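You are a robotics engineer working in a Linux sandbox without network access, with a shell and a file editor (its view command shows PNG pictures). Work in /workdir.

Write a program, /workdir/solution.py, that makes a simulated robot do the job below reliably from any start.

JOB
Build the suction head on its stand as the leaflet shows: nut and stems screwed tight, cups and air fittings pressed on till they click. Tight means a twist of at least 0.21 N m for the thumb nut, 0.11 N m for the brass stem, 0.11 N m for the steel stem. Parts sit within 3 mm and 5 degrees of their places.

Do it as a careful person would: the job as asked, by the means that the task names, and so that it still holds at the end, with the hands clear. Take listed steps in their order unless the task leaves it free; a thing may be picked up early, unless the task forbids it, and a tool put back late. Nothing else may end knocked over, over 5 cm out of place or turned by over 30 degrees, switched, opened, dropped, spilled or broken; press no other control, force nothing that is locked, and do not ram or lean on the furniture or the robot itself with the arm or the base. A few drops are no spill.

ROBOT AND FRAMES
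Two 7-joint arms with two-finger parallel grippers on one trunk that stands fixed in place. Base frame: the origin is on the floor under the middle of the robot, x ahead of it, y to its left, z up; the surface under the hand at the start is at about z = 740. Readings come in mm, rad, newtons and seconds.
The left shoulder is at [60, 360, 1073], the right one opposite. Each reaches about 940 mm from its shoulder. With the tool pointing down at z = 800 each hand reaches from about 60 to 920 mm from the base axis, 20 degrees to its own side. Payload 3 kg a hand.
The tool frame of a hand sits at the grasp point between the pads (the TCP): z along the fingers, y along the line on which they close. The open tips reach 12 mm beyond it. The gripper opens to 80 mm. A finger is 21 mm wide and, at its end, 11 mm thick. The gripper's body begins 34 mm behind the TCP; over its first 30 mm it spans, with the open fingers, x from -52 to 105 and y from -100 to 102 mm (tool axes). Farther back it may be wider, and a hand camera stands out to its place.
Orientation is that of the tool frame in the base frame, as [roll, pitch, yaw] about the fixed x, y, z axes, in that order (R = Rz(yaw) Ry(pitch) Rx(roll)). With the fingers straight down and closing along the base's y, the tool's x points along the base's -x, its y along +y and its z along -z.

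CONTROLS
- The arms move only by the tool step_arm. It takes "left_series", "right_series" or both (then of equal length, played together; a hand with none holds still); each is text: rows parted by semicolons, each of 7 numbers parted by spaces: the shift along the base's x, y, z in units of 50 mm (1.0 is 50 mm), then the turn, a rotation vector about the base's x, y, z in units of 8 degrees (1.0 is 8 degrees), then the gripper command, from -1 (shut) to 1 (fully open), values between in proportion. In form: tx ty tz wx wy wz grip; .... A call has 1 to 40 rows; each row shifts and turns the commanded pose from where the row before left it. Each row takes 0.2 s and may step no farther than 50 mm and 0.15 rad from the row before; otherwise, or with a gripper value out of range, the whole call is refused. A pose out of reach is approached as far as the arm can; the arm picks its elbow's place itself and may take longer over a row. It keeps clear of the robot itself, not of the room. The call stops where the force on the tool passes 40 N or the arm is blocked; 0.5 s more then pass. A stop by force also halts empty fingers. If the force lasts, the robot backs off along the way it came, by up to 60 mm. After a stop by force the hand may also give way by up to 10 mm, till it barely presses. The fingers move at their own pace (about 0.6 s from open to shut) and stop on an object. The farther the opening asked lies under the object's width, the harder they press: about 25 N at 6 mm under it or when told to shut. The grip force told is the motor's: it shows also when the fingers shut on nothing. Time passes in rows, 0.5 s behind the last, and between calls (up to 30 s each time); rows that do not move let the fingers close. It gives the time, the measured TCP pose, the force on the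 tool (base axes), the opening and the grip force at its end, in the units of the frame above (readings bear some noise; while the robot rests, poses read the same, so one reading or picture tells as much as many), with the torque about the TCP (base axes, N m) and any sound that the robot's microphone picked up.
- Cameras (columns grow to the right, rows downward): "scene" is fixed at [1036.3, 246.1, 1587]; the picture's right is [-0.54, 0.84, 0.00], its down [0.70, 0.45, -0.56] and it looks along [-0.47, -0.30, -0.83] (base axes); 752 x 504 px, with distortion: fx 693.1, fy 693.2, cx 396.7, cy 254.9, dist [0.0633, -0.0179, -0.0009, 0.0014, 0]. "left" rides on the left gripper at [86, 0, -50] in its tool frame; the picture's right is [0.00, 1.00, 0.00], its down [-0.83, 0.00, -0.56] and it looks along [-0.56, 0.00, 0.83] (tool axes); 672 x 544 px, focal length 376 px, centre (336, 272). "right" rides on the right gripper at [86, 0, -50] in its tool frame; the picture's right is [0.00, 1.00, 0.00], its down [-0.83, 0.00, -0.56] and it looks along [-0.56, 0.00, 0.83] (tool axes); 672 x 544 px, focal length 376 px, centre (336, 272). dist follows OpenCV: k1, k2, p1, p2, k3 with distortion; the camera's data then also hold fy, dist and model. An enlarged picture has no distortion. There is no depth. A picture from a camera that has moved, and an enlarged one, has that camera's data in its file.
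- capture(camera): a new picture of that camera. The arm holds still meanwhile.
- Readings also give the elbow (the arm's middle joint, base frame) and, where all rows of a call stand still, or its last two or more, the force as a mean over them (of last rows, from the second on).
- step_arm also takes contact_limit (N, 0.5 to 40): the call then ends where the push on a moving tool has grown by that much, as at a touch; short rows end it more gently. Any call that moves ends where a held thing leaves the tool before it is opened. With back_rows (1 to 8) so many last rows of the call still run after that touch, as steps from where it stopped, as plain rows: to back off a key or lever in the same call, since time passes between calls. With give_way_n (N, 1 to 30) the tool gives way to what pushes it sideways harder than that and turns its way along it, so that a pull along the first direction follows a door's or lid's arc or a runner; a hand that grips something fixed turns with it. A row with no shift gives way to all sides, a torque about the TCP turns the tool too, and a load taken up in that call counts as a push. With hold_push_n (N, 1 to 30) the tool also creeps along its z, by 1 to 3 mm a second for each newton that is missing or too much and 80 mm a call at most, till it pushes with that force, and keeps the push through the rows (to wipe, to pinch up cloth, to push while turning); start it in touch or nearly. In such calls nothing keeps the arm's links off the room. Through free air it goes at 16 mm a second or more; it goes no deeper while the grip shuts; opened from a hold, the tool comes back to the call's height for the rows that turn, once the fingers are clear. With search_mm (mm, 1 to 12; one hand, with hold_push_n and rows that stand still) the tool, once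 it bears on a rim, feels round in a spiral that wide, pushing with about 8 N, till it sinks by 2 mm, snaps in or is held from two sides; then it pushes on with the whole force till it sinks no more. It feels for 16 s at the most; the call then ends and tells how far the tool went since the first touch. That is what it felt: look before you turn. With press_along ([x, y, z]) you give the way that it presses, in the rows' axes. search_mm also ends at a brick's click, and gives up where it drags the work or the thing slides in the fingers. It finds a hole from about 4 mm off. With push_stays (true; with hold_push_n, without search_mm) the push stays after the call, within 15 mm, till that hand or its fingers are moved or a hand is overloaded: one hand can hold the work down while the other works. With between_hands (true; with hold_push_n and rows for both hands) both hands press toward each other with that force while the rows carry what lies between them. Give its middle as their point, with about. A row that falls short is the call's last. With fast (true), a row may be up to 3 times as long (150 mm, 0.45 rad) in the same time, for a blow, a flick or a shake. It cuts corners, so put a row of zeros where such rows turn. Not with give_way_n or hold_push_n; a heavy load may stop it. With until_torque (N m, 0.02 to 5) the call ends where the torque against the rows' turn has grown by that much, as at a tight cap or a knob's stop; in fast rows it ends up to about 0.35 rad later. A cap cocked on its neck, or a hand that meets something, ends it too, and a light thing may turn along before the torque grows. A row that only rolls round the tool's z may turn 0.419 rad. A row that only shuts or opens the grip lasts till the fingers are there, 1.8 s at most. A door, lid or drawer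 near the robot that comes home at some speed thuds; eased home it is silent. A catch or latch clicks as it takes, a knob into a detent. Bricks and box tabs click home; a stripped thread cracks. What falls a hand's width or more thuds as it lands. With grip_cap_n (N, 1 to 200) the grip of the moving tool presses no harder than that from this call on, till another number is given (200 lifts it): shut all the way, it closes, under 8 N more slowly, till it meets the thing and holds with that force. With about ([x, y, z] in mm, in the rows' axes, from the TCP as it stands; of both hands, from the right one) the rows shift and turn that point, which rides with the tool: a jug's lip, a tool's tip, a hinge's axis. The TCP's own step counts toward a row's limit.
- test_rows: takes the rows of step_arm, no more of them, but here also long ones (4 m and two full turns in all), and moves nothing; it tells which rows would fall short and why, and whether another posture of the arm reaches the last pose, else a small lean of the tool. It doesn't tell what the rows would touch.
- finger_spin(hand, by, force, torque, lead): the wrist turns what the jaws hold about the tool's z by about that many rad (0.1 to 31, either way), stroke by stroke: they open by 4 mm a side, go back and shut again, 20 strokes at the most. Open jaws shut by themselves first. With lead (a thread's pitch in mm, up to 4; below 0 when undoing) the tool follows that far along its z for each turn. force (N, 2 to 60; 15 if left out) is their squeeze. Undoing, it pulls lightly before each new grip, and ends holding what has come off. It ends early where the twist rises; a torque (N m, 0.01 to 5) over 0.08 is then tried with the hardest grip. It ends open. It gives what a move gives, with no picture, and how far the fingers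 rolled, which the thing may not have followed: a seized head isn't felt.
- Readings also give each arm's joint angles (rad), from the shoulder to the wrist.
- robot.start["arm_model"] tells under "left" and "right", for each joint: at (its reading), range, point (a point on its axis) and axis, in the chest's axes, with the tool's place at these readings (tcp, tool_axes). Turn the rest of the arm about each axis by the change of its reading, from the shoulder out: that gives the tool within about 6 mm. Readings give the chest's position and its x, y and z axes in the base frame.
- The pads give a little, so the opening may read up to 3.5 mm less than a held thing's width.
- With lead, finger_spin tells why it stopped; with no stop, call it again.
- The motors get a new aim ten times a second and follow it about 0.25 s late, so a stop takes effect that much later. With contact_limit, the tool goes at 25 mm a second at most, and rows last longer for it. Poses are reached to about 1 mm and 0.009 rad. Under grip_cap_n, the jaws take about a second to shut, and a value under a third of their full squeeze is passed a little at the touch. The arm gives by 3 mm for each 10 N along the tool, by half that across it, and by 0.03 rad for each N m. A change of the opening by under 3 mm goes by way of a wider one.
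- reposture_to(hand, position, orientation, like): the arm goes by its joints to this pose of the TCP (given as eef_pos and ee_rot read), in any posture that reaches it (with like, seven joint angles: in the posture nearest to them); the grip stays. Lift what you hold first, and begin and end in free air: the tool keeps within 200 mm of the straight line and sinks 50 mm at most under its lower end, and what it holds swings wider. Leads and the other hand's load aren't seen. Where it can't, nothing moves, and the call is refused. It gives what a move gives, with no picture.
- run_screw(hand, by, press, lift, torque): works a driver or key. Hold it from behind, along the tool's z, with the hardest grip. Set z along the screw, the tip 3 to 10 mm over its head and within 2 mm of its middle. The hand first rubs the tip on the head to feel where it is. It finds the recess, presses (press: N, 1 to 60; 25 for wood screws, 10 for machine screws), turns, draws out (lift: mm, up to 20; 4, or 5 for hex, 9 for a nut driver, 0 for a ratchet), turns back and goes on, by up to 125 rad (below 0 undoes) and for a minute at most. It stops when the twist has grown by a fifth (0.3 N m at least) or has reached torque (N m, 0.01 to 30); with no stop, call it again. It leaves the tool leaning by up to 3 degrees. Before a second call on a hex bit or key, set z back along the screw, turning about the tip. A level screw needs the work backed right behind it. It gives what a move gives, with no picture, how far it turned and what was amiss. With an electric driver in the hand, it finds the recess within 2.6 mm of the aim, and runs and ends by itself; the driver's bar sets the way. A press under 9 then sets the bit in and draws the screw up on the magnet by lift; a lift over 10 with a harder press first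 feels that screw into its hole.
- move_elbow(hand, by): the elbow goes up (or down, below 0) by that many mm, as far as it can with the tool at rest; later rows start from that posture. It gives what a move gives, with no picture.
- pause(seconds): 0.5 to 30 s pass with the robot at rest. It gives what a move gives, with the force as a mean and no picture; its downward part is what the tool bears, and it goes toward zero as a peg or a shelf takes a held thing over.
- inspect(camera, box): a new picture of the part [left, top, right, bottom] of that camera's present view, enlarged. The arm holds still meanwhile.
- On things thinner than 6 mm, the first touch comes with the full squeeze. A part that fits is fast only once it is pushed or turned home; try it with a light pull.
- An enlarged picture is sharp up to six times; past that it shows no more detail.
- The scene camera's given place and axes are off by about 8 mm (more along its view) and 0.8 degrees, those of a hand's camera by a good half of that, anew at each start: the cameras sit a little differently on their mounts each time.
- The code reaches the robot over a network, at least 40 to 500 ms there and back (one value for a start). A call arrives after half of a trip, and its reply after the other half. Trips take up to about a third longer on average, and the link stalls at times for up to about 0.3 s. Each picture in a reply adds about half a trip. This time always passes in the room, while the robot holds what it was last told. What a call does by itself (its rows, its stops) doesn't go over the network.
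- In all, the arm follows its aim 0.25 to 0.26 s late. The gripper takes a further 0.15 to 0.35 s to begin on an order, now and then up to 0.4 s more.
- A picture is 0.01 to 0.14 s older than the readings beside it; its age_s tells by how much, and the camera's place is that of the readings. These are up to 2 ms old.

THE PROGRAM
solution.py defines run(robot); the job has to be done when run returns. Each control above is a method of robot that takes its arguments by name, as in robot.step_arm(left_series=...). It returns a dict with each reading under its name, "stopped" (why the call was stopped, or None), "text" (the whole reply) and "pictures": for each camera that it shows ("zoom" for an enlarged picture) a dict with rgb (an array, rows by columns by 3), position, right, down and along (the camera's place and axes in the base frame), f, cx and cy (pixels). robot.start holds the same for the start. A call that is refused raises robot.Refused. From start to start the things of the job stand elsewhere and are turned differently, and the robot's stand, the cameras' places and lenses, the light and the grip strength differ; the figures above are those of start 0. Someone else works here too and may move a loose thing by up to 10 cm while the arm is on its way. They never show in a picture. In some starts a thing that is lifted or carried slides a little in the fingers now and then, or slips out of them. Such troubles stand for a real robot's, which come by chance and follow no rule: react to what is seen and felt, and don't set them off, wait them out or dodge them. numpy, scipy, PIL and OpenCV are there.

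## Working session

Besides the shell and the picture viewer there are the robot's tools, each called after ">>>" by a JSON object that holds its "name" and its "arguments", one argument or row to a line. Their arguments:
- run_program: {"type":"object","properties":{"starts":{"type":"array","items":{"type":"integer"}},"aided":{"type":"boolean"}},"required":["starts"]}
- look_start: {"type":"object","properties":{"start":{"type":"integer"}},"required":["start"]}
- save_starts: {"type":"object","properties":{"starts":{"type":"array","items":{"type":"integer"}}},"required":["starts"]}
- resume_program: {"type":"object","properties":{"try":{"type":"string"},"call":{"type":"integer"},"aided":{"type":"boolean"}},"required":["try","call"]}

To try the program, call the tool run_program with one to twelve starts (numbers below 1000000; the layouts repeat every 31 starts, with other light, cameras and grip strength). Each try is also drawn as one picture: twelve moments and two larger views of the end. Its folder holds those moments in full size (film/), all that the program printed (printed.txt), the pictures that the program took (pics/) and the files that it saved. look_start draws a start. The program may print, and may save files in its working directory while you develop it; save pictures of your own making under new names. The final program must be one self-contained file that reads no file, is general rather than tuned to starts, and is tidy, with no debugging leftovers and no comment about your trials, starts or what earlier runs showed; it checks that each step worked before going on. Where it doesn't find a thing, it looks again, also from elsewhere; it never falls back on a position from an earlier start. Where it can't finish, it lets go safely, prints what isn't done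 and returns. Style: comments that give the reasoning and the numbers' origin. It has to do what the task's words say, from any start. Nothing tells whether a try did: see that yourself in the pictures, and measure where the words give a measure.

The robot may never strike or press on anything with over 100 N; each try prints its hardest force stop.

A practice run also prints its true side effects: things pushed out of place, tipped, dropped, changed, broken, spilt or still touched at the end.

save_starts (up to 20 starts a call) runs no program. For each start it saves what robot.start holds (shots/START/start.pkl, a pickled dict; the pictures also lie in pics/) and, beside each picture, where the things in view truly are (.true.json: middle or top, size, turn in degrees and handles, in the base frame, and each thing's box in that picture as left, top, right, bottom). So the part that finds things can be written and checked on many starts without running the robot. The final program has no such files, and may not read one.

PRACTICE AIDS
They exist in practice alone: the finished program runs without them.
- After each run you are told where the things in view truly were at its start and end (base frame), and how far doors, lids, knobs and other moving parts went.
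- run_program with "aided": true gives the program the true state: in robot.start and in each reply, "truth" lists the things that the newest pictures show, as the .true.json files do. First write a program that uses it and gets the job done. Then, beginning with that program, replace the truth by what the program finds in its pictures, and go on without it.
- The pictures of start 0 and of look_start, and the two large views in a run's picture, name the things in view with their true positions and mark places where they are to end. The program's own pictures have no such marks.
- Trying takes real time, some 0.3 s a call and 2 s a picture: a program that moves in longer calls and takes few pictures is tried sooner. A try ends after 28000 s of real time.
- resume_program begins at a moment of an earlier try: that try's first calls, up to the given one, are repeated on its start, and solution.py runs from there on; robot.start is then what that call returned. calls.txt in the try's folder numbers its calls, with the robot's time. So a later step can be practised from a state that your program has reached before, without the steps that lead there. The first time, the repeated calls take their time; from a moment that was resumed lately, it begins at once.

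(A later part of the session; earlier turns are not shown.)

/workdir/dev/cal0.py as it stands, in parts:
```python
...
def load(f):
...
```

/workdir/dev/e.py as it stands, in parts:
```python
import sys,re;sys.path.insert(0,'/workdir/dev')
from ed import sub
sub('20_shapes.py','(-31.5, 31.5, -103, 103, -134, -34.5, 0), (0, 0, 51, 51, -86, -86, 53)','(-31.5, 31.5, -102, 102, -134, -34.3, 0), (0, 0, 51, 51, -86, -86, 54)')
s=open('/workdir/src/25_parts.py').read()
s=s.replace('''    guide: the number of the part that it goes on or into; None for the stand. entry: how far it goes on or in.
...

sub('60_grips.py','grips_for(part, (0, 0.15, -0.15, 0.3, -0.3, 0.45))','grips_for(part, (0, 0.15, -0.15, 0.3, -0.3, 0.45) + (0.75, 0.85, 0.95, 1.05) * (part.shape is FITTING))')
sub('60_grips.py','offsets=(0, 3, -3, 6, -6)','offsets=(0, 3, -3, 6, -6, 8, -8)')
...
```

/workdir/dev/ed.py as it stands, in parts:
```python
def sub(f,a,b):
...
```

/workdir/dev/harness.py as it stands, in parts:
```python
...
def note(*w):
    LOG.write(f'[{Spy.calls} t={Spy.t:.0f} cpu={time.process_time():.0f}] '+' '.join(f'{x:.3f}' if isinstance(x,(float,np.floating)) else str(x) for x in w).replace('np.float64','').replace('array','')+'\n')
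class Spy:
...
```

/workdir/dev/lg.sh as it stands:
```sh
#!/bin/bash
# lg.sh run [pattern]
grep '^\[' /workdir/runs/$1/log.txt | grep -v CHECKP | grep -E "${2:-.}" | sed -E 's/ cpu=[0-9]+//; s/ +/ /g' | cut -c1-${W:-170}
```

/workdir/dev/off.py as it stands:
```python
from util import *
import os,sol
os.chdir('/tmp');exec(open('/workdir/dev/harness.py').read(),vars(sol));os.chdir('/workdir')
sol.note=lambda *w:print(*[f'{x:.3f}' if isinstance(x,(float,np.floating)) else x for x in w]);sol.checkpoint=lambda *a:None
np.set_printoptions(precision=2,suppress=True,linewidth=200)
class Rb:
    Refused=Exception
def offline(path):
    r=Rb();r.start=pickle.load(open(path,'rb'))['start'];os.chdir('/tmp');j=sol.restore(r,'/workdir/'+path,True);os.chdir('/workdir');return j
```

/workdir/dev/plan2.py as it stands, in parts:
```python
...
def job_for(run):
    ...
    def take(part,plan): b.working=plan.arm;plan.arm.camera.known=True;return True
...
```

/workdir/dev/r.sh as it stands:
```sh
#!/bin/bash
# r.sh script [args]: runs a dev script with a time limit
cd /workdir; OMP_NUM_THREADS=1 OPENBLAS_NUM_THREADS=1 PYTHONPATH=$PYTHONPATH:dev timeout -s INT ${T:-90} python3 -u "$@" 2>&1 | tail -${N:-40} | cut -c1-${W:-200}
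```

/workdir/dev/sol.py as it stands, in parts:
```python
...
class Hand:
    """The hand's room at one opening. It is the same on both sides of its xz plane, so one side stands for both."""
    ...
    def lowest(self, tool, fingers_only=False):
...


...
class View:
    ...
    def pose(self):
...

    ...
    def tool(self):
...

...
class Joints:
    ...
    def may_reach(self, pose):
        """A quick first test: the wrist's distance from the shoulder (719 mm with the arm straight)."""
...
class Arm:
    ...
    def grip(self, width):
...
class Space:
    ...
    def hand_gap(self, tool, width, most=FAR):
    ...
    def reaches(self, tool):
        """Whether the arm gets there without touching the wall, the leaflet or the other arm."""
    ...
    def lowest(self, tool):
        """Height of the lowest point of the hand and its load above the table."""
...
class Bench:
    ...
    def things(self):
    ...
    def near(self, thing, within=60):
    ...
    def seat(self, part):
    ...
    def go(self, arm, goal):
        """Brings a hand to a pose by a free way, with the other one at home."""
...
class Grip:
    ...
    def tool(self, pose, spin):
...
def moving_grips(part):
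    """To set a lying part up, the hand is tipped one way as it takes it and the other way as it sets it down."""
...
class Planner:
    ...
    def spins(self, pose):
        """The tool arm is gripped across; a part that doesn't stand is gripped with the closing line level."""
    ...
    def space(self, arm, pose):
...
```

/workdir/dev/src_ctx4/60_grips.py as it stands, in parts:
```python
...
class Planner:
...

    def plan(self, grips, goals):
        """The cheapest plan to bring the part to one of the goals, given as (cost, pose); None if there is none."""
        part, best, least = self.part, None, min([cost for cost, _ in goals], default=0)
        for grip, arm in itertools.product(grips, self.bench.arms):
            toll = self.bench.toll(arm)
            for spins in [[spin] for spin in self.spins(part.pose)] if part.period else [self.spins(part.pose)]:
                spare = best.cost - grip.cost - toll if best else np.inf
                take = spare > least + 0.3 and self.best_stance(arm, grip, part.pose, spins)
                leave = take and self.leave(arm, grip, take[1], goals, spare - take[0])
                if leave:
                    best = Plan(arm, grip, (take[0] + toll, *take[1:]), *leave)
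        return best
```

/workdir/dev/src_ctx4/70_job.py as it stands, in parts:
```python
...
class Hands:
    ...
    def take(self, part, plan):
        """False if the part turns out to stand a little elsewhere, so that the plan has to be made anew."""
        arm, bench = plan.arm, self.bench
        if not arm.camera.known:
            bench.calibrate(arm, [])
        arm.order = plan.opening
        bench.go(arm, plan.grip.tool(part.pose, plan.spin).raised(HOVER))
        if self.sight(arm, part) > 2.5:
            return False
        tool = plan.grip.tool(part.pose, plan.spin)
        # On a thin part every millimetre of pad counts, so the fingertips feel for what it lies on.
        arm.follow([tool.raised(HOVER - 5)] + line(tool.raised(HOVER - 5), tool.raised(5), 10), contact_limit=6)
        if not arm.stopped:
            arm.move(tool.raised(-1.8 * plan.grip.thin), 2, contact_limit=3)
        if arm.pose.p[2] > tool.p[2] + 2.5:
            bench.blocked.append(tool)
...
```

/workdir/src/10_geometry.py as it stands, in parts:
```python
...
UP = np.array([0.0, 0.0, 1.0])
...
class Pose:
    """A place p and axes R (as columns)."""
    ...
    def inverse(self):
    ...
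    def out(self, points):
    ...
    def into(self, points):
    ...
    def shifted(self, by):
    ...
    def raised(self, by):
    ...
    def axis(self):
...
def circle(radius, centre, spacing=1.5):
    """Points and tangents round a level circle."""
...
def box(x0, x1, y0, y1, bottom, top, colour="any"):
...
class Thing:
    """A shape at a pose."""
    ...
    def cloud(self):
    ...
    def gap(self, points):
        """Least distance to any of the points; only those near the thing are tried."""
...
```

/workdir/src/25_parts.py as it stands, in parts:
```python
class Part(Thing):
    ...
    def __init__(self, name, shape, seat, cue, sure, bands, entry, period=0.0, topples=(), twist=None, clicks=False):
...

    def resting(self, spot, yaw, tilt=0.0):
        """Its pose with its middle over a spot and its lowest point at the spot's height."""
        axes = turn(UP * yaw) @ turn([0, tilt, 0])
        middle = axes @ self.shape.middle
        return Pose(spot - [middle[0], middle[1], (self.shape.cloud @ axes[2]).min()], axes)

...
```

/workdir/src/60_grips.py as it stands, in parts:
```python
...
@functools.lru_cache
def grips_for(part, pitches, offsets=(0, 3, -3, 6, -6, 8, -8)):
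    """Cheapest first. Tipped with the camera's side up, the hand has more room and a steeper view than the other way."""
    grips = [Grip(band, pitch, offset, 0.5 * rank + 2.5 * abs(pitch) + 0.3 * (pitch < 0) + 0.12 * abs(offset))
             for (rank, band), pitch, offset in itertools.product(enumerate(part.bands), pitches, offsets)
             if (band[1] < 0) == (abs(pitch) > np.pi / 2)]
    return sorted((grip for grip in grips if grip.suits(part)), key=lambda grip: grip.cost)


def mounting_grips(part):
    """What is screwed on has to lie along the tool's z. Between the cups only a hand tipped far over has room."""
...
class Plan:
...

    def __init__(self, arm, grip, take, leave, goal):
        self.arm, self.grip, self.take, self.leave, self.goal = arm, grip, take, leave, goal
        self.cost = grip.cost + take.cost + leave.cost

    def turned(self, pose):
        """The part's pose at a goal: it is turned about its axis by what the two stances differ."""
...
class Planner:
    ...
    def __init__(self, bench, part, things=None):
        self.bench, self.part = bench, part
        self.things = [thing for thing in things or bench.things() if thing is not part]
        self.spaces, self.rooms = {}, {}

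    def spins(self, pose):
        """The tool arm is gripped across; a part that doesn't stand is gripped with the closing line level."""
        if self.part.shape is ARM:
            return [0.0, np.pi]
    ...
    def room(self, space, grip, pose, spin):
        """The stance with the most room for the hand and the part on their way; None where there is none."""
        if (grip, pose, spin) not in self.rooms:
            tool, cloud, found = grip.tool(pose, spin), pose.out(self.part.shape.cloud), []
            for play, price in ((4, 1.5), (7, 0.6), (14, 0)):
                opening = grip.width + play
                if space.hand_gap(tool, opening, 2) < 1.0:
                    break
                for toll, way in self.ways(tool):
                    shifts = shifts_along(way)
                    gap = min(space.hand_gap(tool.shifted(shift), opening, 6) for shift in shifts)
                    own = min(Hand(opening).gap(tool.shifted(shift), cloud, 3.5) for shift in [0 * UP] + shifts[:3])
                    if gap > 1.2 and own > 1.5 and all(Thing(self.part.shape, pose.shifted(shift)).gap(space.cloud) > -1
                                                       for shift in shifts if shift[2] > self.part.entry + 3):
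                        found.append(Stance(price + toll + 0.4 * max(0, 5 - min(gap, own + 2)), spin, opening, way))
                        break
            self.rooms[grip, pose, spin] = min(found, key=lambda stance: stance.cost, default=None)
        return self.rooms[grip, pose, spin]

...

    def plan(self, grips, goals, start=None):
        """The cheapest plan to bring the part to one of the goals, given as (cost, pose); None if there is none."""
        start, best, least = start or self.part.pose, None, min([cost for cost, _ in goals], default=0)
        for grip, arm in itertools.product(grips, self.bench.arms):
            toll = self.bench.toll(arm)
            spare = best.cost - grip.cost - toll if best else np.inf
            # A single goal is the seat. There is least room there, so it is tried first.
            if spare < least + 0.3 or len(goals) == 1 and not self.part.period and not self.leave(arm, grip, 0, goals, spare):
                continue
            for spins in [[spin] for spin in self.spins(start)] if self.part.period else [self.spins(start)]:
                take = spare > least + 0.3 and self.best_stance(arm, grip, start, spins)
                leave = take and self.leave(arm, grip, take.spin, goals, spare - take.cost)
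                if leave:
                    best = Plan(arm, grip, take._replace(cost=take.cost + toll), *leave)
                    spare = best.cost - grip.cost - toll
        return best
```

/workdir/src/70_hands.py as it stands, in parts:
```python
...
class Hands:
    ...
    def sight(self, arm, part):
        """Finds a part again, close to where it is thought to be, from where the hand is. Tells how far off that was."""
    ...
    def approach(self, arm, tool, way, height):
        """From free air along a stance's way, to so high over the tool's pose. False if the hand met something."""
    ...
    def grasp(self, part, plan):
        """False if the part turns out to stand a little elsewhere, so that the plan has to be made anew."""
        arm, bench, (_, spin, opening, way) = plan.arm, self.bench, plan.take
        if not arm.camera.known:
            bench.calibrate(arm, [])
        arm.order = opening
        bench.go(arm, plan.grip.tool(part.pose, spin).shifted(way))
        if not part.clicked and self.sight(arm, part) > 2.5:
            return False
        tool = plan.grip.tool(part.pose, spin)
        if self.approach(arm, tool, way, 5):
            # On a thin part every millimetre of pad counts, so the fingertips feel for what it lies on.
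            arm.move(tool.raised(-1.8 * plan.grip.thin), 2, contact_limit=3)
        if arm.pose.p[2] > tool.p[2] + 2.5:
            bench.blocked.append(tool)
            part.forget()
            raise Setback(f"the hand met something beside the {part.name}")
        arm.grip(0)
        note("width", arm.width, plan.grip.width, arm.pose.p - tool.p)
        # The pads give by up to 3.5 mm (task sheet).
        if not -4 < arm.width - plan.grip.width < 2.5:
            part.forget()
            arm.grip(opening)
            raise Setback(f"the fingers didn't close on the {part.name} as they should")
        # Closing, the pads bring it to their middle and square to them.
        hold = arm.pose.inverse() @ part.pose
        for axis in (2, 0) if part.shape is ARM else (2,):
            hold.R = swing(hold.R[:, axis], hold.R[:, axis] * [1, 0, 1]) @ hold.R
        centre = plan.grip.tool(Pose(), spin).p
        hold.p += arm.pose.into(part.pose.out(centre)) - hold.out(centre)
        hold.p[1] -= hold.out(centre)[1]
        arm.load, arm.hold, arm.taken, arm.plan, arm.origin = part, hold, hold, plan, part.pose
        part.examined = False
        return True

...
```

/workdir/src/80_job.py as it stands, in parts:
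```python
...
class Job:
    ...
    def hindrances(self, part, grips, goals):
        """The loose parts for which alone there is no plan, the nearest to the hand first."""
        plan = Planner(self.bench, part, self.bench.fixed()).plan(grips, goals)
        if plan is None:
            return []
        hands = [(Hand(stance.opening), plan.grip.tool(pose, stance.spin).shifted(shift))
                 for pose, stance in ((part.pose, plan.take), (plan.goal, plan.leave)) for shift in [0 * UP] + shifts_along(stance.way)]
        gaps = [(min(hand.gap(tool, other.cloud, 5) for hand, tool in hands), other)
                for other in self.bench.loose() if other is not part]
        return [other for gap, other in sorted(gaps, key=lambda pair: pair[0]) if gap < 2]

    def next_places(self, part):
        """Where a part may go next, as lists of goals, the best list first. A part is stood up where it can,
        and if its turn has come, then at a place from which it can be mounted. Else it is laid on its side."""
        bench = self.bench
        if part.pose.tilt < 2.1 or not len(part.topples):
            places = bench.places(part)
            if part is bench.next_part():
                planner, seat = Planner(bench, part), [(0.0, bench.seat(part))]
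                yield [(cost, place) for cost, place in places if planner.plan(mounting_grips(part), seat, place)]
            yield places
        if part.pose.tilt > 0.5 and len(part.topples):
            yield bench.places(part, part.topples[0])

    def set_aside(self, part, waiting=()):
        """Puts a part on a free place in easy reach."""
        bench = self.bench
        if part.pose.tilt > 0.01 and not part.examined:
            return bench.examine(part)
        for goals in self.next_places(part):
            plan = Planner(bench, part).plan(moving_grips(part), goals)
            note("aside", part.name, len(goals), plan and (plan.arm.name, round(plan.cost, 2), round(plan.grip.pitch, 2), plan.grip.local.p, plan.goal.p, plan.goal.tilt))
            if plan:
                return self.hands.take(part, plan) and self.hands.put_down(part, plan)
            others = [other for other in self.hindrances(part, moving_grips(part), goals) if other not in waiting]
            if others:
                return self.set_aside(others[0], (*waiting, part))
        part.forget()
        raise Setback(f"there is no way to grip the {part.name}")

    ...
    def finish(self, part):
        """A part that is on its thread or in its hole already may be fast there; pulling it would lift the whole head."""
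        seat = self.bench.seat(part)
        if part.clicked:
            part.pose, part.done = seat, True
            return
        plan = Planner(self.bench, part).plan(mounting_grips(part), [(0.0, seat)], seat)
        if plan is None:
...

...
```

```bash
cd /workdir && cat > dev/k3.py <<'E'
from plan2 import *
j=job_for('runs/010_start6');b=j.bench;p=b.parts[6]
for q in b.parts[:6]: q.pose=b.seat(q);q.done=True
print(p.pose.p,p.pose.axis,p.pose.tilt,b.table,p.cloud[:,2].min(),[(getattr(t,'name','fix'),round(t.gap(p.cloud),1)) for t in b.near(p)])
pl=Planner(b,p);G=moving_grips(p);print(len(G))
sp=pl.space(b.arms[0],p.pose)
for g in G:
    for s in pl.spins(p.pose):
        t=g.tool(p.pose,s)
        if t.axis[2]<-.3 and abs(g.pitch)>.8 and abs(g.pitch)<1.2 and abs(g.local.p[0])>5:
            print(round(g.pitch,2),g.local.p,round(t.axis[2],2),'low',round(Hand(g.width+4).lowest(t)-b.table,1),round(Hand(g.width+4).lowest(t,True)-b.table,1),'gap',round(sp.hand_gap(t,g.width+4,5),1),[a.joints.may_reach(t) and pl.space(a,p.pose).reaches(t) for a in b.arms],'upright low',round(Hand(g.width+4).lowest(g.tool(Pose(),0)),1))
E
N=50 dev/r.sh dev/k3.py
```

```text
0.9 [ 6.   0.  21.7] -0.75 low -25.0 -1.8 gap -25.0 [np.False_, np.False_] upright low 6.0
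0.9 [-6.   0.  18.6] -0.75 low -36.9 -13.6 gap -36.9 [np.False_, np.False_] upright low 2.9
-0.9 [ 8.  0. 30.] -0.75 low -16.1 -16.1 gap -23.2 [np.False_, np.False_] upright low -28.8
-0.9 [-8.   0.  32.2] -0.75 low -0.3 -0.3 gap -16.8 [np.False_, np.False_] upright low -26.6
0.83 [ 8.  0. 19.] -0.7 low -31.2 0.4 gap -31.2 [np.False_, np.False_] upright low 3.1
1.13 [ 6.   0.  37.5] -0.88 low -2.1 -2.1 gap -12.9 [np.False_, np.False_] upright low 8.5
1.13 [-6.   0.  31.7] -0.88 low -13.8 -13.8 gap -15.4 [np.False_, np.False_] upright low 2.7
-1.13 [-8.  0. 26.] -0.88 low 0.4 0.4 gap -10.0 [np.False_, np.True_] upright low -54.3
-0.83 [-6.   0.  21.1] -0.7 low -1.7 -1.7 gap -17.7 [np.False_, np.False_] upright low -29.8
1.05 [ 8.   0.  33.1] -0.84 low -6.4 -0.1 gap -14.3 [np.False_, np.False_] upright low 8.6
1.05 [-8.   0.  30.5] -0.84 low -22.3 -16.0 gap -22.3 [np.False_, np.False_] upright low 6.0
-1.05 [ 6.   0.  31.6] -0.84 low -14.0 -14.0 gap -16.8 [np.False_, np.False_] upright low -41.9
-1.05 [-6.   0.  36.6] -0.84 low -2.3 -2.3 gap -14.4 [np.False_, np.False_] upright low -36.9
0.98 [ 6.   0.  22.5] -0.8 low -16.6 -1.7 gap -16.6 [np.False_, np.False_] upright low 2.7
0.98 [-6.   0.  18.6] -0.8 low -28.4 -13.5 gap -28.4 [np.False_, np.False_] upright low -1.2
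-0.98 [ 8.   0.  30.2] -0.8 low -16.1 -16.1 gap -20.2 [np.False_, np.False_] upright low -36.2
-0.98 [-8.   0.  32.5] -0.8 low -0.2 -0.2 gap -15.4 [np.False_, np.False_] upright low -33.9
0.9 [ 8.   0.  19.2] -0.75 low -22.9 0.4 gap -22.9 [np.False_, np.False_] upright low 3.5
-0.9 [ 6.   0.  18.6] -0.75 low -13.6 -13.6 gap -17.3 [np.False_, np.False_] upright low -40.2
-0.9 [-6.   0.  21.7] -0.75 low -1.8 -1.8 gap -15.4 [np.False_, np.False_] upright low -37.1
1.13 [ 8.  0. 34.] -0.88 low 0.1 0.1 gap -12.6 [np.False_, np.True_] upright low 5.0
1.13 [-8.   0.  30.8] -0.88 low -15.8 -15.8 gap -15.8 [np.False_, np.False_] upright low 1.8
-0.83 [-8.  0. 19.] -0.7 low 0.4 0.4 gap -15.9 [np.False_, np.False_] upright low -31.9
-1.13 [ 6.   0.  31.7] -0.88 low -13.8 -13.8 gap -15.4 [np.False_, np.False_] upright low -48.6
-1.13 [-6.   0.  37.5] -0.88 low -2.1 -2.1 gap -12.9 [np.False_, np.False_] upright low -42.8
1.05 [ 6.   0.  23.6] -0.84 low -8.0 -1.7 gap -10.6 [np.False_, np.False_] upright low -0.9
1.05 [-6.   0.  18.6] -0.84 low -19.7 -13.4 gap -19.7 [np.False_, np.False_] upright low -5.9
-1.05 [ 8.   0.  30.5] -0.84 low -16.0 -16.0 gap -17.8 [np.False_, np.False_] upright low -43.0
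-1.05 [-8.   0.  33.1] -0.84 low -0.1 -0.1 gap -14.3 [np.False_, np.False_] upright low -40.4
0.98 [ 8.   0.  19.5] -0.8 low -14.4 0.4 gap -14.4 [np.False_, np.False_] upright low -0.3
0.98 [-8.   0.  17.2] -0.8 low -30.3 -15.5 gap -30.3 [np.False_, np.False_] upright low -2.6
-0.98 [ 6.   0.  18.6] -0.8 low -13.5 -13.5 gap -15.3 [np.False_, np.False_] upright low -47.8
-0.98 [-6.   0.  22.5] -0.8 low -1.7 -1.7 gap -11.8 [np.False_, np.False_] upright low -43.9
-0.9 [-8.   0.  19.2] -0.75 low 0.4 0.4 gap -12.3 [np.False_, np.False_] upright low -39.6
1.13 [ 6.   0.  24.5] -0.88 low -1.5 -1.5 gap -10.0 [np.False_, np.True_] upright low -4.5
1.13 [-6.   0.  18.7] -0.88 low -13.2 -13.2 gap -13.2 [np.False_, np.True_] upright low -10.3
-1.13 [ 8.   0.  30.8] -0.88 low -15.8 -15.8 gap -15.8 [np.False_, np.False_] upright low -49.5
-1.13 [-8.  0. 34.] -0.88 low 0.1 0.1 gap -12.6 [np.False_, np.True_] upright low -46.3
1.05 [ 8.   0.  20.1] -0.84 low -5.8 0.5 gap -10.0 [np.False_, np.True_] upright low -4.4
1.05 [-8.   0.  17.5] -0.84 low -21.7 -15.4 gap -21.7 [np.False_, np.False_] upright low -7.0
-1.05 [ 6.   0.  18.6] -0.84 low -13.4 -13.4 gap -14.8 [np.False_, np.False_] upright low -54.9
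-1.05 [-6.   0.  23.6] -0.84 low -1.7 -1.7 gap -10.6 [np.False_, np.False_] upright low -49.9
-0.98 [ 8.   0.  17.2] -0.8 low -15.5 -15.5 gap -15.5 [np.False_, np.False_] upright low -49.2
-0.98 [-8.   0.  19.5] -0.8 low 0.4 0.4 gap -10.6 [np.False_, np.False_] upright low -46.9
1.13 [ 8.  0. 21.] -0.88 low 0.7 0.7 gap -10.0 [np.False_, np.True_] upright low -8.0
-1.13 [ 6.   0.  18.7] -0.88 low -13.2 -13.2 gap -13.2 [np.False_, np.True_] upright low -61.6
-1.13 [-6.   0.  24.5] -0.88 low -1.5 -1.5 gap -10.0 [np.False_, np.True_] upright low -55.8
-1.05 [ 8.   0.  17.5] -0.84 low -15.4 -15.4 gap -15.4 [np.False_, np.False_] upright low -56.0
-1.05 [-8.   0.  20.1] -0.84 low 0.5 0.5 gap -10.0 [np.False_, np.True_] upright low -53.4
-1.13 [-8.  0. 21.] -0.88 low 0.7 0.7 gap -10.0 [np.False_, np.True_] upright low -59.3
```

```bash
cd /workdir && N=200 dev/r.sh dev/k3.py | head -2; python3 - <<'P'
import json,glob
for s in (6,7,12,23):
  for t in json.load(open(glob.glob(f'/workdir/shots/{s}/pics/*scene*.true.json')[0]))['things'] if 0 else []: pass
P
ls shots/6/pics; python3 -c "
import json;d=json.load(open('/workdir/shots/6/pics/000_scene.true.json'));print(type(d));print([ (t.get('name'),t.get('middle') or t.get('top')) for t in (d if isinstance(d,list) else d['things'])])"
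```

```text
[ 517.71 -148.17  749.51] [ 0.9  -0.44 -0.05] 1.6179347210275654 740.2936695259506 739.3009292908931 [('fix', 59.1), ('fix', 12.9), ('fix', 55.6)]
816
000_left.json
000_left.png
000_left.true.json
000_right.json
000_right.png
000_right.true.json
000_scene.json
000_scene.png
000_scene.true.json
<class 'dict'>
[('tool flange', None), ('spacer', None), ('tool arm', None), ('thick washer', None), ('brass stem', None), ('suction cup', None), ('steel stem', None), ('suction cup', None), ('air fitting', None), ('air fitting', None), ('thumb nut', None), ('leaflet', None), ('seal carton', None), ('seal carton', None)]
```

```bash
cd /workdir && cat > dev/k4.py <<'E'
from plan2 import *
import cv2
def draw(b,fn,extra=(),box=(300,1000,-450,450),k=1.0):
    img=np.full((int((box[1]-box[0])*k),int((box[3]-box[2])*k),3),255,'u1')
    def px(P): return np.c_[(box[3]-P[:,1])*k,(box[1]-P[:,0])*k].astype(int)
    for t in b.things():
        for x,y in px(t.cloud): cv2.circle(img,(int(x),int(y)),1,(0,0,200) if hasattr(t,'name') and not t.done else (120,120,120),-1)
    for P in extra:
        for x,y in px(P): cv2.circle(img,(int(x),int(y)),1,(0,160,0),-1)
    cv2.imwrite(fn,img)
if __name__=='__main__':
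  j=job_for('runs/010_start6');b=j.bench;p=b.parts[6];draw(b,'v/a.png',box=(400,800,-350,200),k=1.3)
E
dev/r.sh dev/k4.py
```

```text
(no output)
```

View /workdir/v/a.png

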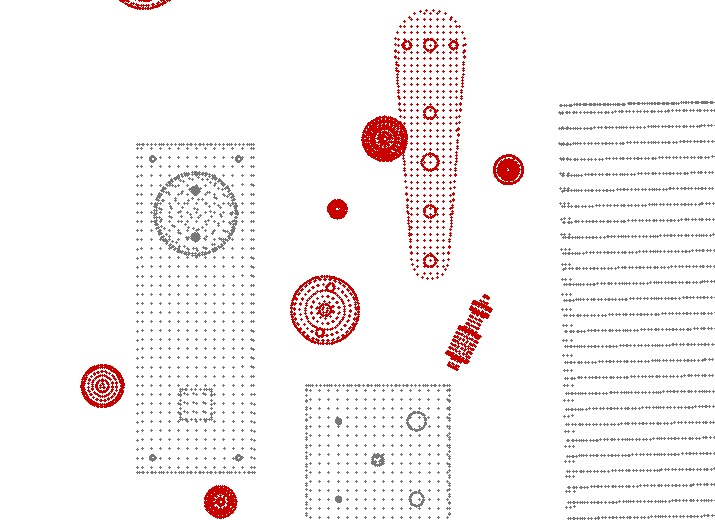

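```bash
cd /workdir && python3 - <<'P'
import sys;sys.path.insert(0,'/workdir/dev')
from ed import sub
sub('25_parts.py','''    def resting(self''','''    def skewed(self, skew):
        """Its pose once fingers that shut at an angle to it have turned it where it lies."""
        return self.pose.turned(UP * skew, self.pose.out(UP * self.bands[0][1]))

    def resting(self''')
sub('60_grips.py','offsets=(0, 3, -3, 6, -6, 8, -8))','offsets=(0, 3, -3, 6, -6, 8, -8, 9.5, -9.5))')
sub('60_grips.py','''    def __init__(self, arm, grip, take, leave, goal):
        self.arm, self.grip, self.take, self.leave, self.goal = arm, grip, take, leave, goal
''','''    def __init__(self, arm, grip, take, leave, goal, skew=0.0):
        self.arm, self.grip, self.take, self.leave, self.goal, self.skew = arm, grip, take, leave, goal, skew
''')
sub('60_grips.py','''        self.spaces, self.rooms = {}, {}
''','''        self.spaces, self.rooms = {}, {}
        # Where there is no room to grip a lying part square, the fingers may turn it as they shut.
        skews = (0.3, -0.3, 0.6, -0.6) if abs(np.sin(part.pose.tilt)) > 0.8 else ()
        self.skews = {part.pose: 0.0} | {part.skewed(skew): skew for skew in skews}
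''')
sub('60_grips.py','''            tool, cloud, found = grip.tool(pose, spin), pose.out(self.part.shape.cloud), []
            for play, price in ((4, 1.5), (7, 0.6), (14, 0)):
                opening = grip.width + play
''','''            tool, found, skew = grip.tool(pose, spin), [], self.skews.get(pose)
            cloud = self.part.cloud if skew else pose.out(self.part.shape.cloud)
            for play, price in ((14, 0.6), (22, 0.3), (32, 0)) if skew else ((4, 1.5), (7, 0.6), (14, 0)):
                opening = min(grip.width + play, 80)
''')
sub('60_grips.py','''    def plan(self, grips, goals, start=None):
        """The cheapest plan to bring the part to one of the goals, given as (cost, pose); None if there is none."""
        start, best, least = start or self.part.pose, None, min([cost for cost, _ in goals], default=0)
''','''    def plan(self, grips, goals):
        """The cheapest plan to bring the part to one of the goals, given as (cost, pose); None if there is none."""
        for start, skew in self.skews.items():
            free = not skew or Thing(self.part.shape, start.raised(3)).gap(self.space(self.bench.working, start).cloud) > 0
            plan = self.plan_from(start, grips, goals) if goals and free else None
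            if plan:
                return plan
        return None

    def plan_from(self, start, grips, goals):
        best, least = None, min(cost for cost, _ in goals)
''')
sub('60_grips.py','take._replace(cost=take.cost + toll), *leave)','take._replace(cost=take.cost + toll), *leave, self.skews.get(start, 0.0))')
sub('80_job.py','planner.plan(mounting_grips(part), seat, place)','planner.plan_from(place, mounting_grips(part), seat)')
sub('80_job.py','Planner(self.bench, part).plan(mounting_grips(part), [(0.0, seat)], seat)','Planner(self.bench, part).plan_from(seat, mounting_grips(part), [(0.0, seat)])')
sub('80_job.py','''((part.pose, plan.take), (plan.goal, plan.leave)) for shift''','''((part.skewed(plan.skew), plan.take), (plan.goal, plan.leave))
                 for shift''')
sub('80_job.py','''        for goals in self.next_places(part):
            plan = Planner(bench, part).plan(moving_grips(part), goals)''','''        planner = Planner(bench, part)
        for goals in self.next_places(part):
            plan = planner.plan(moving_grips(part), goals)''')
sub('80_job.py','plan.goal.p, plan.goal.tilt))','plan.goal.p, round(plan.goal.tilt, 2), plan.skew, plan.take[2:]))')
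sub('70_hands.py','bench.go(arm, plan.grip.tool(part.pose, spin).shifted(way))','bench.go(arm, plan.grip.tool(part.skewed(plan.skew), spin).shifted(way))')
sub('70_hands.py','''        tool = plan.grip.tool(part.pose, spin)
        if self.approach(arm, tool, way, 5):''','''        pose = part.skewed(plan.skew)
        tool = plan.grip.tool(pose, spin)
        if self.approach(arm, tool, way, 5):''')
sub('70_hands.py','hold = arm.pose.inverse() @ part.pose','hold = arm.pose.inverse() @ pose')
sub('70_hands.py','arm.pose.into(part.pose.out(centre))','arm.pose.into(pose.out(centre))')
sub('70_hands.py','part, hold, hold, plan, part.pose','part, hold, hold, plan, pose')
sub('70_hands.py','if not part.clicked and self.sight(arm, part) > 2.5:','if self.sight(arm, part) > 2.5:')
P
./build.sh dev/harness.py; cat dev/par.sh; (T=400 N=60 W=190 dev/r.sh dev/plan2.py runs/010_start6 runs/010_start7 runs/010_start12 runs/010_start15 > v/o1 &  T=400 N=90 W=190 dev/r.sh dev/plan2.py runs/009_start{0,10,23} runs/010_start29 >v/o2; wait); cat v/o1 v/o2 | grep -v "^plan [a-z ]* ('\|^centre" | sed 's/np.float64//g; s/array//g; s/  */ /g'
```

```text
#!/bin/bash
# usage: par.sh script args...   (splits the args over two processes)
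export OMP_NUM_THREADS=1 OPENBLAS_NUM_THREADS=1
s=$1; shift; a=(); b=(); i=0
for x in "$@"; do if (( i++ % 2 )); then b+=("$x"); else a+=("$x"); fi; done
python3 $s "${a[@]}" > /tmp/a.txt 2>&1 & python3 $s "${b[@]}" > /tmp/b.txt 2>&1; wait; cat /tmp/a.txt /tmp/b.txt
aside steel stem 8 ('right', (6.87), (1.13), ([ 9.5, 0. , 30.9]), ([ 568. , -172. , 740.29]), 0.0, 0.6, (49.6, ([ 0., 0., 50.])))
50.6s
runs/010_start7
aside brass stem 8 ('left', (5.21), (1.13), ([ 8. , 0. , 30.5]), ([360. , 68. , 741.42]), 0.0, 0.0, (35.6, ([ 0., 0., 50.])))
aside orange cup 8 ('left', (1.38), 0.3, ([ 0. , 0. , 25.5]), ([600. , -76. , 741.42]), 0.0, 0.0, (37.8, ([ 0., 0., 50.])))
31.4s
runs/010_start12
aside black cup 8 ('right', (2.18), 0, ([ 0., 0., 25.]), ([ 472. , -107.99, 740.64]), 0.0, 0.0, (47.8, ([ 0., 0., 50.])))
aside orange cup 8 ('right', (2.17), 0.45, ([ 0. , 0. , 26.3]), ([680. , -44. , 740.64]), 0.0, 0.0, (37.8, ([ 0., 0., 50.])))
plan tool arm None
aside steel stem 8 ('right', (0.56), 0, ([ 0. , 0. , 31.5]), ([ 728. , -188. , 740.64]), 0.0, 0.0, (31.6, ([ 0., 0., 50.])))
aside brass stem 8 ('left', (4.74), (1.05), ([ 9.5, 0. , 27. ]), ([712. , 212. , 740.64]), 0.0, 0.0, (35.6, ([ 0., 0., 50.])))
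32.5s
runs/010_start15
aside black cup 8 ('left', (1.58), (-0.3), ([ 0. , 0. , 25.5]), ([664. , 276.01, 740.12]), 0.0, 0.0, (47.8, ([ 0., 0., 50.])))
23.8s
runs/009_start0
plan tool arm None
aside steel stem 8 ('left', (1.85), 0.3, ([ 0., 0., 32.]), ([ 504. , -188. , 739.31]), 0.0, 0.0, (31.6, ([ 0., 0., 50.])))
plan washer None
aside black cup 8 ('left', (0.73), 0.15, ([ 0. , 0. , 25.1]), ([360. , 20.01, 739.31]), 0.0, 0.0, (47.8, ([ 0., 0., 50.])))
aside orange cup 8 ('left', (3.22), (-0.45), ([-6. , 0. , 23.4]), ([360. , 100. , 739.31]), 0.0, 0.0, (37.8, ([ 0., 0., 50.])))
45.5s
runs/009_start10
plan spacer None
aside spacer 12 ('right', (5.21), 0.6, ([ 3. , 0. , 17.13]), ([360. , 20. , 737.41]), 0.0, 0.0, (65.8, ([ 0., 0., 61.])))
aside black cup 8 ('right', (4.37), (1.05), ([ 6. , 0. , 26.6]), ([360. , 20.01, 737.41]), 0.0, 0.0, (47.8, ([ 0., 0., 50.])))
plan outer air fitting None
aside outer air fitting 7 ('left', (0.73), 0, ([ 0., 0., 26.]), ([ 488. , -236. , 737.41]), 0.0, 0.0, (27.6, ([ 0., 0., 50.])))
148.8s
runs/009_start23
aside orange cup 8 ('left', (2.8), (0.83), ([ 0. , 0. , 27.2]), ([648., 292., 743.]), 0.0, 0.0, (37.8, ([ 0., 0., 50.])))
aside brass stem 8 ('left', (5.58), (1.2), ([ 6. , 0. , 36.5]), ([376., 4., 743.]), 0.0, 0.0, (35.6, ([ 0., 0., 50.])))
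56.2s
runs/010_start29
aside brass stem 8 ('left', (0.34), 0, ([ 0. , 0. , 31.5]), ([552. , -60. , 740.92]), 0.0, 0.0, (35.6, ([ 0., 0., 50.])))
aside black cup 24 ('right', (7.97), (-1.58), ([-8. , 0. , 7.4]), ([ 684.13, -123.99, 748.45]), 1.19, 0.0, (42.6, ([ 0., 0., 50.])))
aside orange cup 8 ('right', (5.03), (1.05), ([ 6. , 0. , 31.6]), ([ 664. , -172. , 740.92]), 0.0, 0.3, (55.8, ([ 0., 0., 50.])))
plan thumb nut None
aside thumb nut 8 ('right', (1.58), 0.3, ([ 0., 0., 20.]), ([616. , -76. , 740.92]), 0.0, 0.0, (43.2, ([ 0., 0., 50.])))
aside black cup 8 ('right', (2.4), (0.75), ([ 0. , 0. , 28.4]), ([696. , -91.99, 740.92]), 0.0, 0.0, (47.8, ([ 0., 0., 50.])))
62.7s
```

>>> {"name": "run_program", "arguments": {
  "starts": [3,0,6,12]
}}

```text
start 3: the program ran to its end; ended at 1513 s after 490 calls; force stops 0; side effects: none; picture: runs/023_start3/film.png
truly, at the start (base frame, mm): tool flange middle [708.0, -50.0, 772.0], turned 19.0 degrees; spacer middle [722.0, 125.0, 747.0], turned 153.0 degrees; tool arm middle [766.0, -134.0, 745.0], turned 179.0 degrees; thick washer middle [779.0, 41.0, 744.0], turned 3.0 degrees; brass stem middle [345.0, -106.0, 770.0], turned -17.0 degrees; suction cup middle [464.0, -172.0, 753.0], turned 169.0 degrees; steel stem middle [445.0, 110.0, 770.0], turned 107.0 degrees; suction cup middle [615.0, -138.0, 753.0], turned -72.0 degrees; air fitting middle [617.0, -26.0, 754.0], turned 94.0 degrees; air fitting middle [379.0, -191.0, 754.0], turned -18.0 degrees; thumb nut middle [854.0, -40.0, 749.0], turned -154.0 degrees; leaflet middle [566.0, -320.0, 873.0], turned 178.0 degrees
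truly, at the end (base frame, mm): tool flange middle [685.0, 50.0, 802.0], turned -1.0 degrees; spacer middle [684.0, 50.0, 795.0], turned 178.0 degrees; tool arm middle [608.0, 49.0, 807.0], turned -179.0 degrees; thick washer middle [684.0, 50.0, 816.0], turned 83.0 degrees; brass stem middle [595.0, 49.0, 834.0], turned -27.0 degrees; suction cup middle [595.0, 49.0, 869.0], turned -160.0 degrees; steel stem middle [519.0, 48.0, 834.0], turned 112.0 degrees; suction cup middle [519.0, 48.0, 869.0], turned -63.0 degrees; air fitting middle [633.0, 49.0, 819.0], turned -160.0 degrees; air fitting middle [471.0, -171.0, 747.0], turned -96.0 degrees; thumb nut middle [685.0, 50.0, 829.0], turned 76.0 degrees; leaflet middle [566.0, -320.0, 873.0], turned 178.0 degrees
Giving up: there is no way to grip the outer air fitting.
Not done: outer air fitting

start 0: the program ran to its end; ended at 1012 s after 336 calls; force stops 0; side effects: none; picture: runs/023_start0/film.png
truly, at the start (base frame, mm): tool flange middle [788.0, 43.0, 772.0], turned -90.0 degrees; spacer middle [587.0, 151.0, 747.0], turned -57.0 degrees; tool arm middle [676.0, -72.0, 745.0], turned -169.0 degrees; thick washer middle [506.0, -18.0, 744.0], turned -169.0 degrees; brass stem middle [443.0, -193.0, 770.0], turned 26.0 degrees; suction cup middle [467.0, -19.0, 753.0], turned 136.0 degrees; steel stem middle [725.0, -153.0, 770.0], turned -26.0 degrees; suction cup middle [526.0, 114.0, 750.0], turned 151.0 degrees; air fitting middle [538.0, -122.0, 754.0], turned -27.0 degrees; air fitting middle [631.0, -153.0, 754.0], turned -75.0 degrees; thumb nut middle [723.0, 100.0, 749.0], turned -161.0 degrees; leaflet middle [586.0, -330.0, 873.0], turned 177.0 degrees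; seal carton middle [875.0, -375.0, 755.0], turned -178.0 degrees; seal carton middle [872.0, -432.0, 755.0], turned 177.0 degrees; seal carton middle [875.0, -489.0, 755.0], turned -179.0 degrees
truly, at the end (base frame, mm): tool flange middle [635.0, 50.0, 802.0], turned -1.0 degrees; spacer middle [634.0, 49.0, 795.0], turned -1.0 degrees; tool arm middle [558.0, 50.0, 807.0], turned 180.0 degrees; thick washer middle [634.0, 49.0, 816.0], turned -155.0 degrees; brass stem middle [544.0, 50.0, 834.0], turned 59.0 degrees; suction cup middle [545.0, 50.0, 869.0], turned 150.0 degrees; steel stem middle [468.0, 50.0, 834.0], turned 83.0 degrees; suction cup middle [469.0, 50.0, 869.0], turned -11.0 degrees; air fitting middle [506.0, 50.0, 819.0], turned -132.0 degrees; air fitting middle [582.0, 50.0, 819.0], turned 45.0 degrees; thumb nut middle [635.0, 50.0, 829.0], turned -157.0 degrees; leaflet middle [586.0, -330.0, 873.0], turned 177.0 degrees
The suction head is built.

start 6: the program ran to its end; ended at 420 s after 185 calls; force stops 0; side effects: none; picture: runs/023_start6/film.png
truly, at the start (base frame, mm): tool flange middle [821.0, 89.0, 772.0], turned 4.0 degrees; spacer middle [561.0, -50.0, 747.0], turned 77.0 degrees; tool arm middle [688.0, -130.0, 745.0], turned 180.0 degrees; thick washer middle [503.0, 121.0, 744.0], turned 76.0 degrees; brass stem middle [669.0, -190.0, 770.0], turned 28.0 degrees; suction cup middle [693.0, -95.0, 753.0], turned 161.0 degrees; steel stem middle [545.0, -161.0, 749.0], turned -117.0 degrees; suction cup middle [414.0, 31.0, 753.0], turned 114.0 degrees; air fitting middle [290.0, -138.0, 754.0], turned -160.0 degrees; air fitting middle [639.0, -59.0, 754.0], turned -167.0 degrees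; thumb nut middle [865.0, 21.0, 749.0], turned 102.0 degrees; leaflet middle [511.0, -327.0, 873.0], turned -179.0 degrees; seal carton middle [875.0, -375.0, 755.0], turned -178.0 degrees; seal carton middle [872.0, -432.0, 755.0], turned 177.0 degrees
truly, at the end (base frame, mm): tool flange middle [635.0, 50.0, 802.0], turned 180.0 degrees; spacer middle [635.0, 50.0, 795.0], turned -180.0 degrees; tool arm middle [559.0, 49.0, 807.0], turned -179.0 degrees; thick washer middle [635.0, 51.0, 816.0], turned 84.0 degrees; brass stem middle [669.0, -190.0, 770.0], turned 28.0 degrees; suction cup middle [693.0, -95.0, 753.0], turned 162.0 degrees; steel stem middle [545.0, -161.0, 749.0], turned -117.0 degrees; air fitting middle [290.0, -138.0, 754.0], turned -160.0 degrees; air fitting middle [639.0, -59.0, 754.0], turned -167.0 degrees; thumb nut middle [865.0, 21.0, 749.0], turned 102.0 degrees; leaflet middle [511.0, -327.0, 873.0], turned -179.0 degrees
Giving up: there is no way to grip the thumb nut.
Not done: thumb nut, brass stem, steel stem, black cup, orange cup, inner air fitting, outer air fitting

start 12: the program ran to its end; ended at 1125 s after 381 calls; force stops 0; side effects: none; picture: runs/023_start12/film.png
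truly, at the start (base frame, mm): tool flange middle [673.0, -34.0, 772.0], turned 5.0 degrees; spacer middle [790.0, 109.0, 747.0], turned 43.0 degrees; tool arm middle [836.0, -27.0, 745.0], turned -129.0 degrees; thick washer middle [821.0, 191.0, 744.0], turned -155.0 degrees; brass stem middle [603.0, 161.0, 751.0], turned -135.0 degrees; suction cup middle [795.0, -56.0, 763.0], turned -114.0 degrees; steel stem middle [742.0, -2.0, 770.0], turned 33.0 degrees; suction cup middle [858.0, -19.0, 763.0], turned 107.0 degrees; air fitting middle [653.0, -239.0, 754.0], turned -38.0 degrees; air fitting middle [479.0, -204.0, 754.0], turned 58.0 degrees; thumb nut middle [747.0, 246.0, 749.0], turned -147.0 degrees; leaflet middle [884.0, -276.0, 873.0], turned -130.0 degrees
truly, at the end (base frame, mm): tool flange middle [661.0, 96.0, 802.0], turned 45.0 degrees; spacer middle [660.0, 96.0, 795.0], turned -136.0 degrees; tool arm middle [607.0, 42.0, 807.0], turned -135.0 degrees; thick washer middle [661.0, 96.0, 816.0], turned -156.0 degrees; brass stem middle [597.0, 32.0, 834.0], turned 33.0 degrees; suction cup middle [435.0, -18.0, 753.0], turned 139.0 degrees; steel stem middle [543.0, -21.0, 834.0], turned 42.0 degrees; suction cup middle [679.0, -42.0, 753.0], turned 47.0 degrees; air fitting middle [653.0, -239.0, 754.0], turned -38.0 degrees; air fitting middle [479.0, -204.0, 754.0], turned 58.0 degrees; thumb nut middle [661.0, 96.0, 829.0], turned -167.0 degrees
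Giving up: there is no way to grip the black cup.
Not done: black cup, orange cup, inner air fitting, outer air fitting
```

```bash
cd /workdir && sed -i 's/cut -c1/sed -E "s\/\\(([-0-9.]+)\\)\/\\1\/g" | cut -c1/' dev/lg.sh; for s in 3 6 12; do echo == $s; W=140 dev/lg.sh 023_start$s 'SETB|aside|>>|gone|at seat|plan.*None' | uniq -f2 | tail -22; done; echo; W=150 dev/lg.sh 023_start0 'twist|spin|press|centred|at seat|SETB|>>|elbow'; tail -1 runs/023_start0/log.txt | cut -c1-30
```

```text
== 3
[428 t=1225] aside outer air fitting 24 None
[428 t=1225] SETBACK there is no way to grip the outer air fitting
[441 t=1277] aside outer air fitting 6 None
[441 t=1277] aside outer air fitting 8 None
[441 t=1277] aside outer air fitting 24 None
[441 t=1277] SETBACK there is no way to grip the outer air fitting
[453 t=1327] aside outer air fitting 6 None
[453 t=1327] aside outer air fitting 8 None
[453 t=1327] aside outer air fitting 24 None
[453 t=1327] SETBACK there is no way to grip the outer air fitting
[465 t=1377] aside outer air fitting 6 None
[465 t=1377] aside outer air fitting 8 None
[465 t=1377] aside outer air fitting 24 None
[465 t=1377] SETBACK there is no way to grip the outer air fitting
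[477 t=1427] aside outer air fitting 6 None
[477 t=1427] aside outer air fitting 8 None
[477 t=1427] aside outer air fitting 24 None
[477 t=1427] SETBACK there is no way to grip the outer air fitting
[489 t=1476] aside outer air fitting 6 None
[489 t=1476] aside outer air fitting 8 None
[489 t=1476] aside outer air fitting 24 None
[489 t=1476] SETBACK there is no way to grip the outer air fitting
== 6
[142 t=294] SETBACK there is no way to grip the thumb nut
[148 t=311] plan thumb nut None
[148 t=311] aside thumb nut 8 None
[148 t=311] SETBACK there is no way to grip the thumb nut
[154 t=327] plan thumb nut None
[154 t=327] aside thumb nut 8 None
[154 t=327] SETBACK there is no way to grip the thumb nut
[160 t=344] plan thumb nut None
[160 t=344] aside thumb nut 8 None
[160 t=344] SETBACK there is no way to grip the thumb nut
[166 t=360] plan thumb nut None
[166 t=360] aside thumb nut 8 None
[166 t=360] SETBACK there is no way to grip the thumb nut
[172 t=376] plan thumb nut None
[172 t=376] aside thumb nut 8 None
[172 t=376] SETBACK there is no way to grip the thumb nut
[178 t=392] plan thumb nut None
[178 t=392] aside thumb nut 8 None
[178 t=392] SETBACK there is no way to grip the thumb nut
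[184 t=409] plan thumb nut None
[184 t=409] aside thumb nut 8 None
[184 t=409] SETBACK there is no way to grip the thumb nut
== 12
[106 t=182] plan tool arm None
[106 t=182] aside steel stem 8 ('right', 0.56, 0, ([ 0. , 0. , 31.5]), ([ 728. , -188. , 739.41]), 0.0, 0.0, (31.6, ([ 0., 0., 50.])))
[195 t=481] aside brass stem 8 ('left', 4.52, 1.13, ([ 6., 0., 34.]), ([712. , 212. , 739.41]), 0.0, 0.0, (35.6, ([ 0., 0., 50.])))
[261 t=804] SETBACK the black cup isn't where it should be
[273 t=825] aside black cup 24 None
[273 t=825] SETBACK there is no way to grip the black cup
[285 t=857] aside black cup 24 None
[285 t=857] SETBACK there is no way to grip the black cup
[299 t=895] aside black cup 24 None
[299 t=895] SETBACK there is no way to grip the black cup
[312 t=931] aside black cup 24 None
[312 t=931] SETBACK there is no way to grip the black cup
[325 t=967] aside black cup 24 None
[325 t=967] SETBACK there is no way to grip the black cup
[339 t=1005] aside black cup 24 None
[339 t=1005] SETBACK there is no way to grip the black cup
[352 t=1038] aside black cup 24 None
[352 t=1038] SETBACK there is no way to grip the black cup
[366 t=1073] aside black cup 24 None
[366 t=1073] SETBACK there is no way to grip the black cup
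[380 t=1107] aside black cup 24 None
[380 t=1107] SETBACK there is no way to grip the black cup

[149 t=312] spin [-0.22 0.4 5.28] 44.800 fingers rolled: 18.675 strokes: 7
[150 t=374] spin [-0.02 -0.3 3.48] 44.400 fingers rolled: 15.708 strokes: 6
[151 t=445] spin [ 0.68 -0.1 3.08] 44.400 fingers rolled: 8.622 strokes: 8 stopped: the twist at the wrist rose to the torque asked for
[153 t=448] twist 0.000 0.060 28.400 -0.012 stopped in row 3 (left hand): the torque grew by the amount asked; the commanded pose is now the measured 
[174 t=537] spin [-0.48 -1.25 -0.36] 32.900 fingers rolled: 18.85 strokes: 7
[176 t=542] twist 0.020 -0.030 21.100 -0.477 None
[179 t=579] spin [-0.88 -1.55 -0.96] 33.000 fingers rolled: 5.445 strokes: 4 stopped: the twist at the wrist rose to the torque asked for
[181 t=582] twist 0.020 -0.100 20.700 -0.024 stopped in row 3 (left hand): the torque grew by the amount asked; the commanded pose is now the measured
[188 t=590] elbow [ 0.43 0.34 0.14 2.14 -0.08 0.66 -2.44] False None
[203 t=682] spin [-0.56 1.28 0.51] 26.800 fingers rolled: 18.972 strokes: 8
[204 t=736] spin [-0.76 1.78 1.01] 27.600 fingers rolled: 7.261 strokes: 6 stopped: the twist at the wrist rose to the torque asked for
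[206 t=738] twist -0.070 -0.080 16.800 -0.025 stopped in row 3 (left hand): the torque grew by the amount asked; the commanded pose is now the measure
[227 t=766] >> heard: snap
[249 t=814] elbow [ 0.17 0.2 0.57 2.67 1.58 0.22 -2.41] False None
[302 t=923] SETBACK the outer air fitting has slid in the fingers
[335 t=998] at seat? tool flange [-0.57 0.16 1.18] 1.781 0.824 0.188
[335 t=998] at seat? spacer [-2.98 -1.73 1.75] 1.600 0.923 0.240
[335 t=998] at seat? tool arm [-0.74 -0.18 -0.66] 0.000 0.959 0.564
[335 t=998] at seat? washer [-0.6 -0.32 0.81] -0.000 0.943 0.511
[335 t=998] at seat? thumb nut [-0.39 0.21 -0.58] 0.000 0.957 0.677
[335 t=998] at seat? brass stem [-0.56 -0.28 0.07] -0.000 0.833 0.497
[335 t=998] at seat? steel stem [-0.56 -0.3 -1.11] -0.000 0.867 0.541
[335 t=998] at seat? black cup [-0.63 -0.29 -1.67] -0.000 0.952 0.643
[335 t=998] at seat? orange cup [-0.63 -0.29 -1.66] 0.000 0.950 0.681
[335 t=998] at seat? inner air fitting [-0.61 -0.22 -0.36] -0.000 0.911 0.595
[335 t=998] at seat? outer air fitting [-0.58 -0.23 -0.31] 0.000 0.891 0.602
[335 t=998 cpu=111] at seat? o
```

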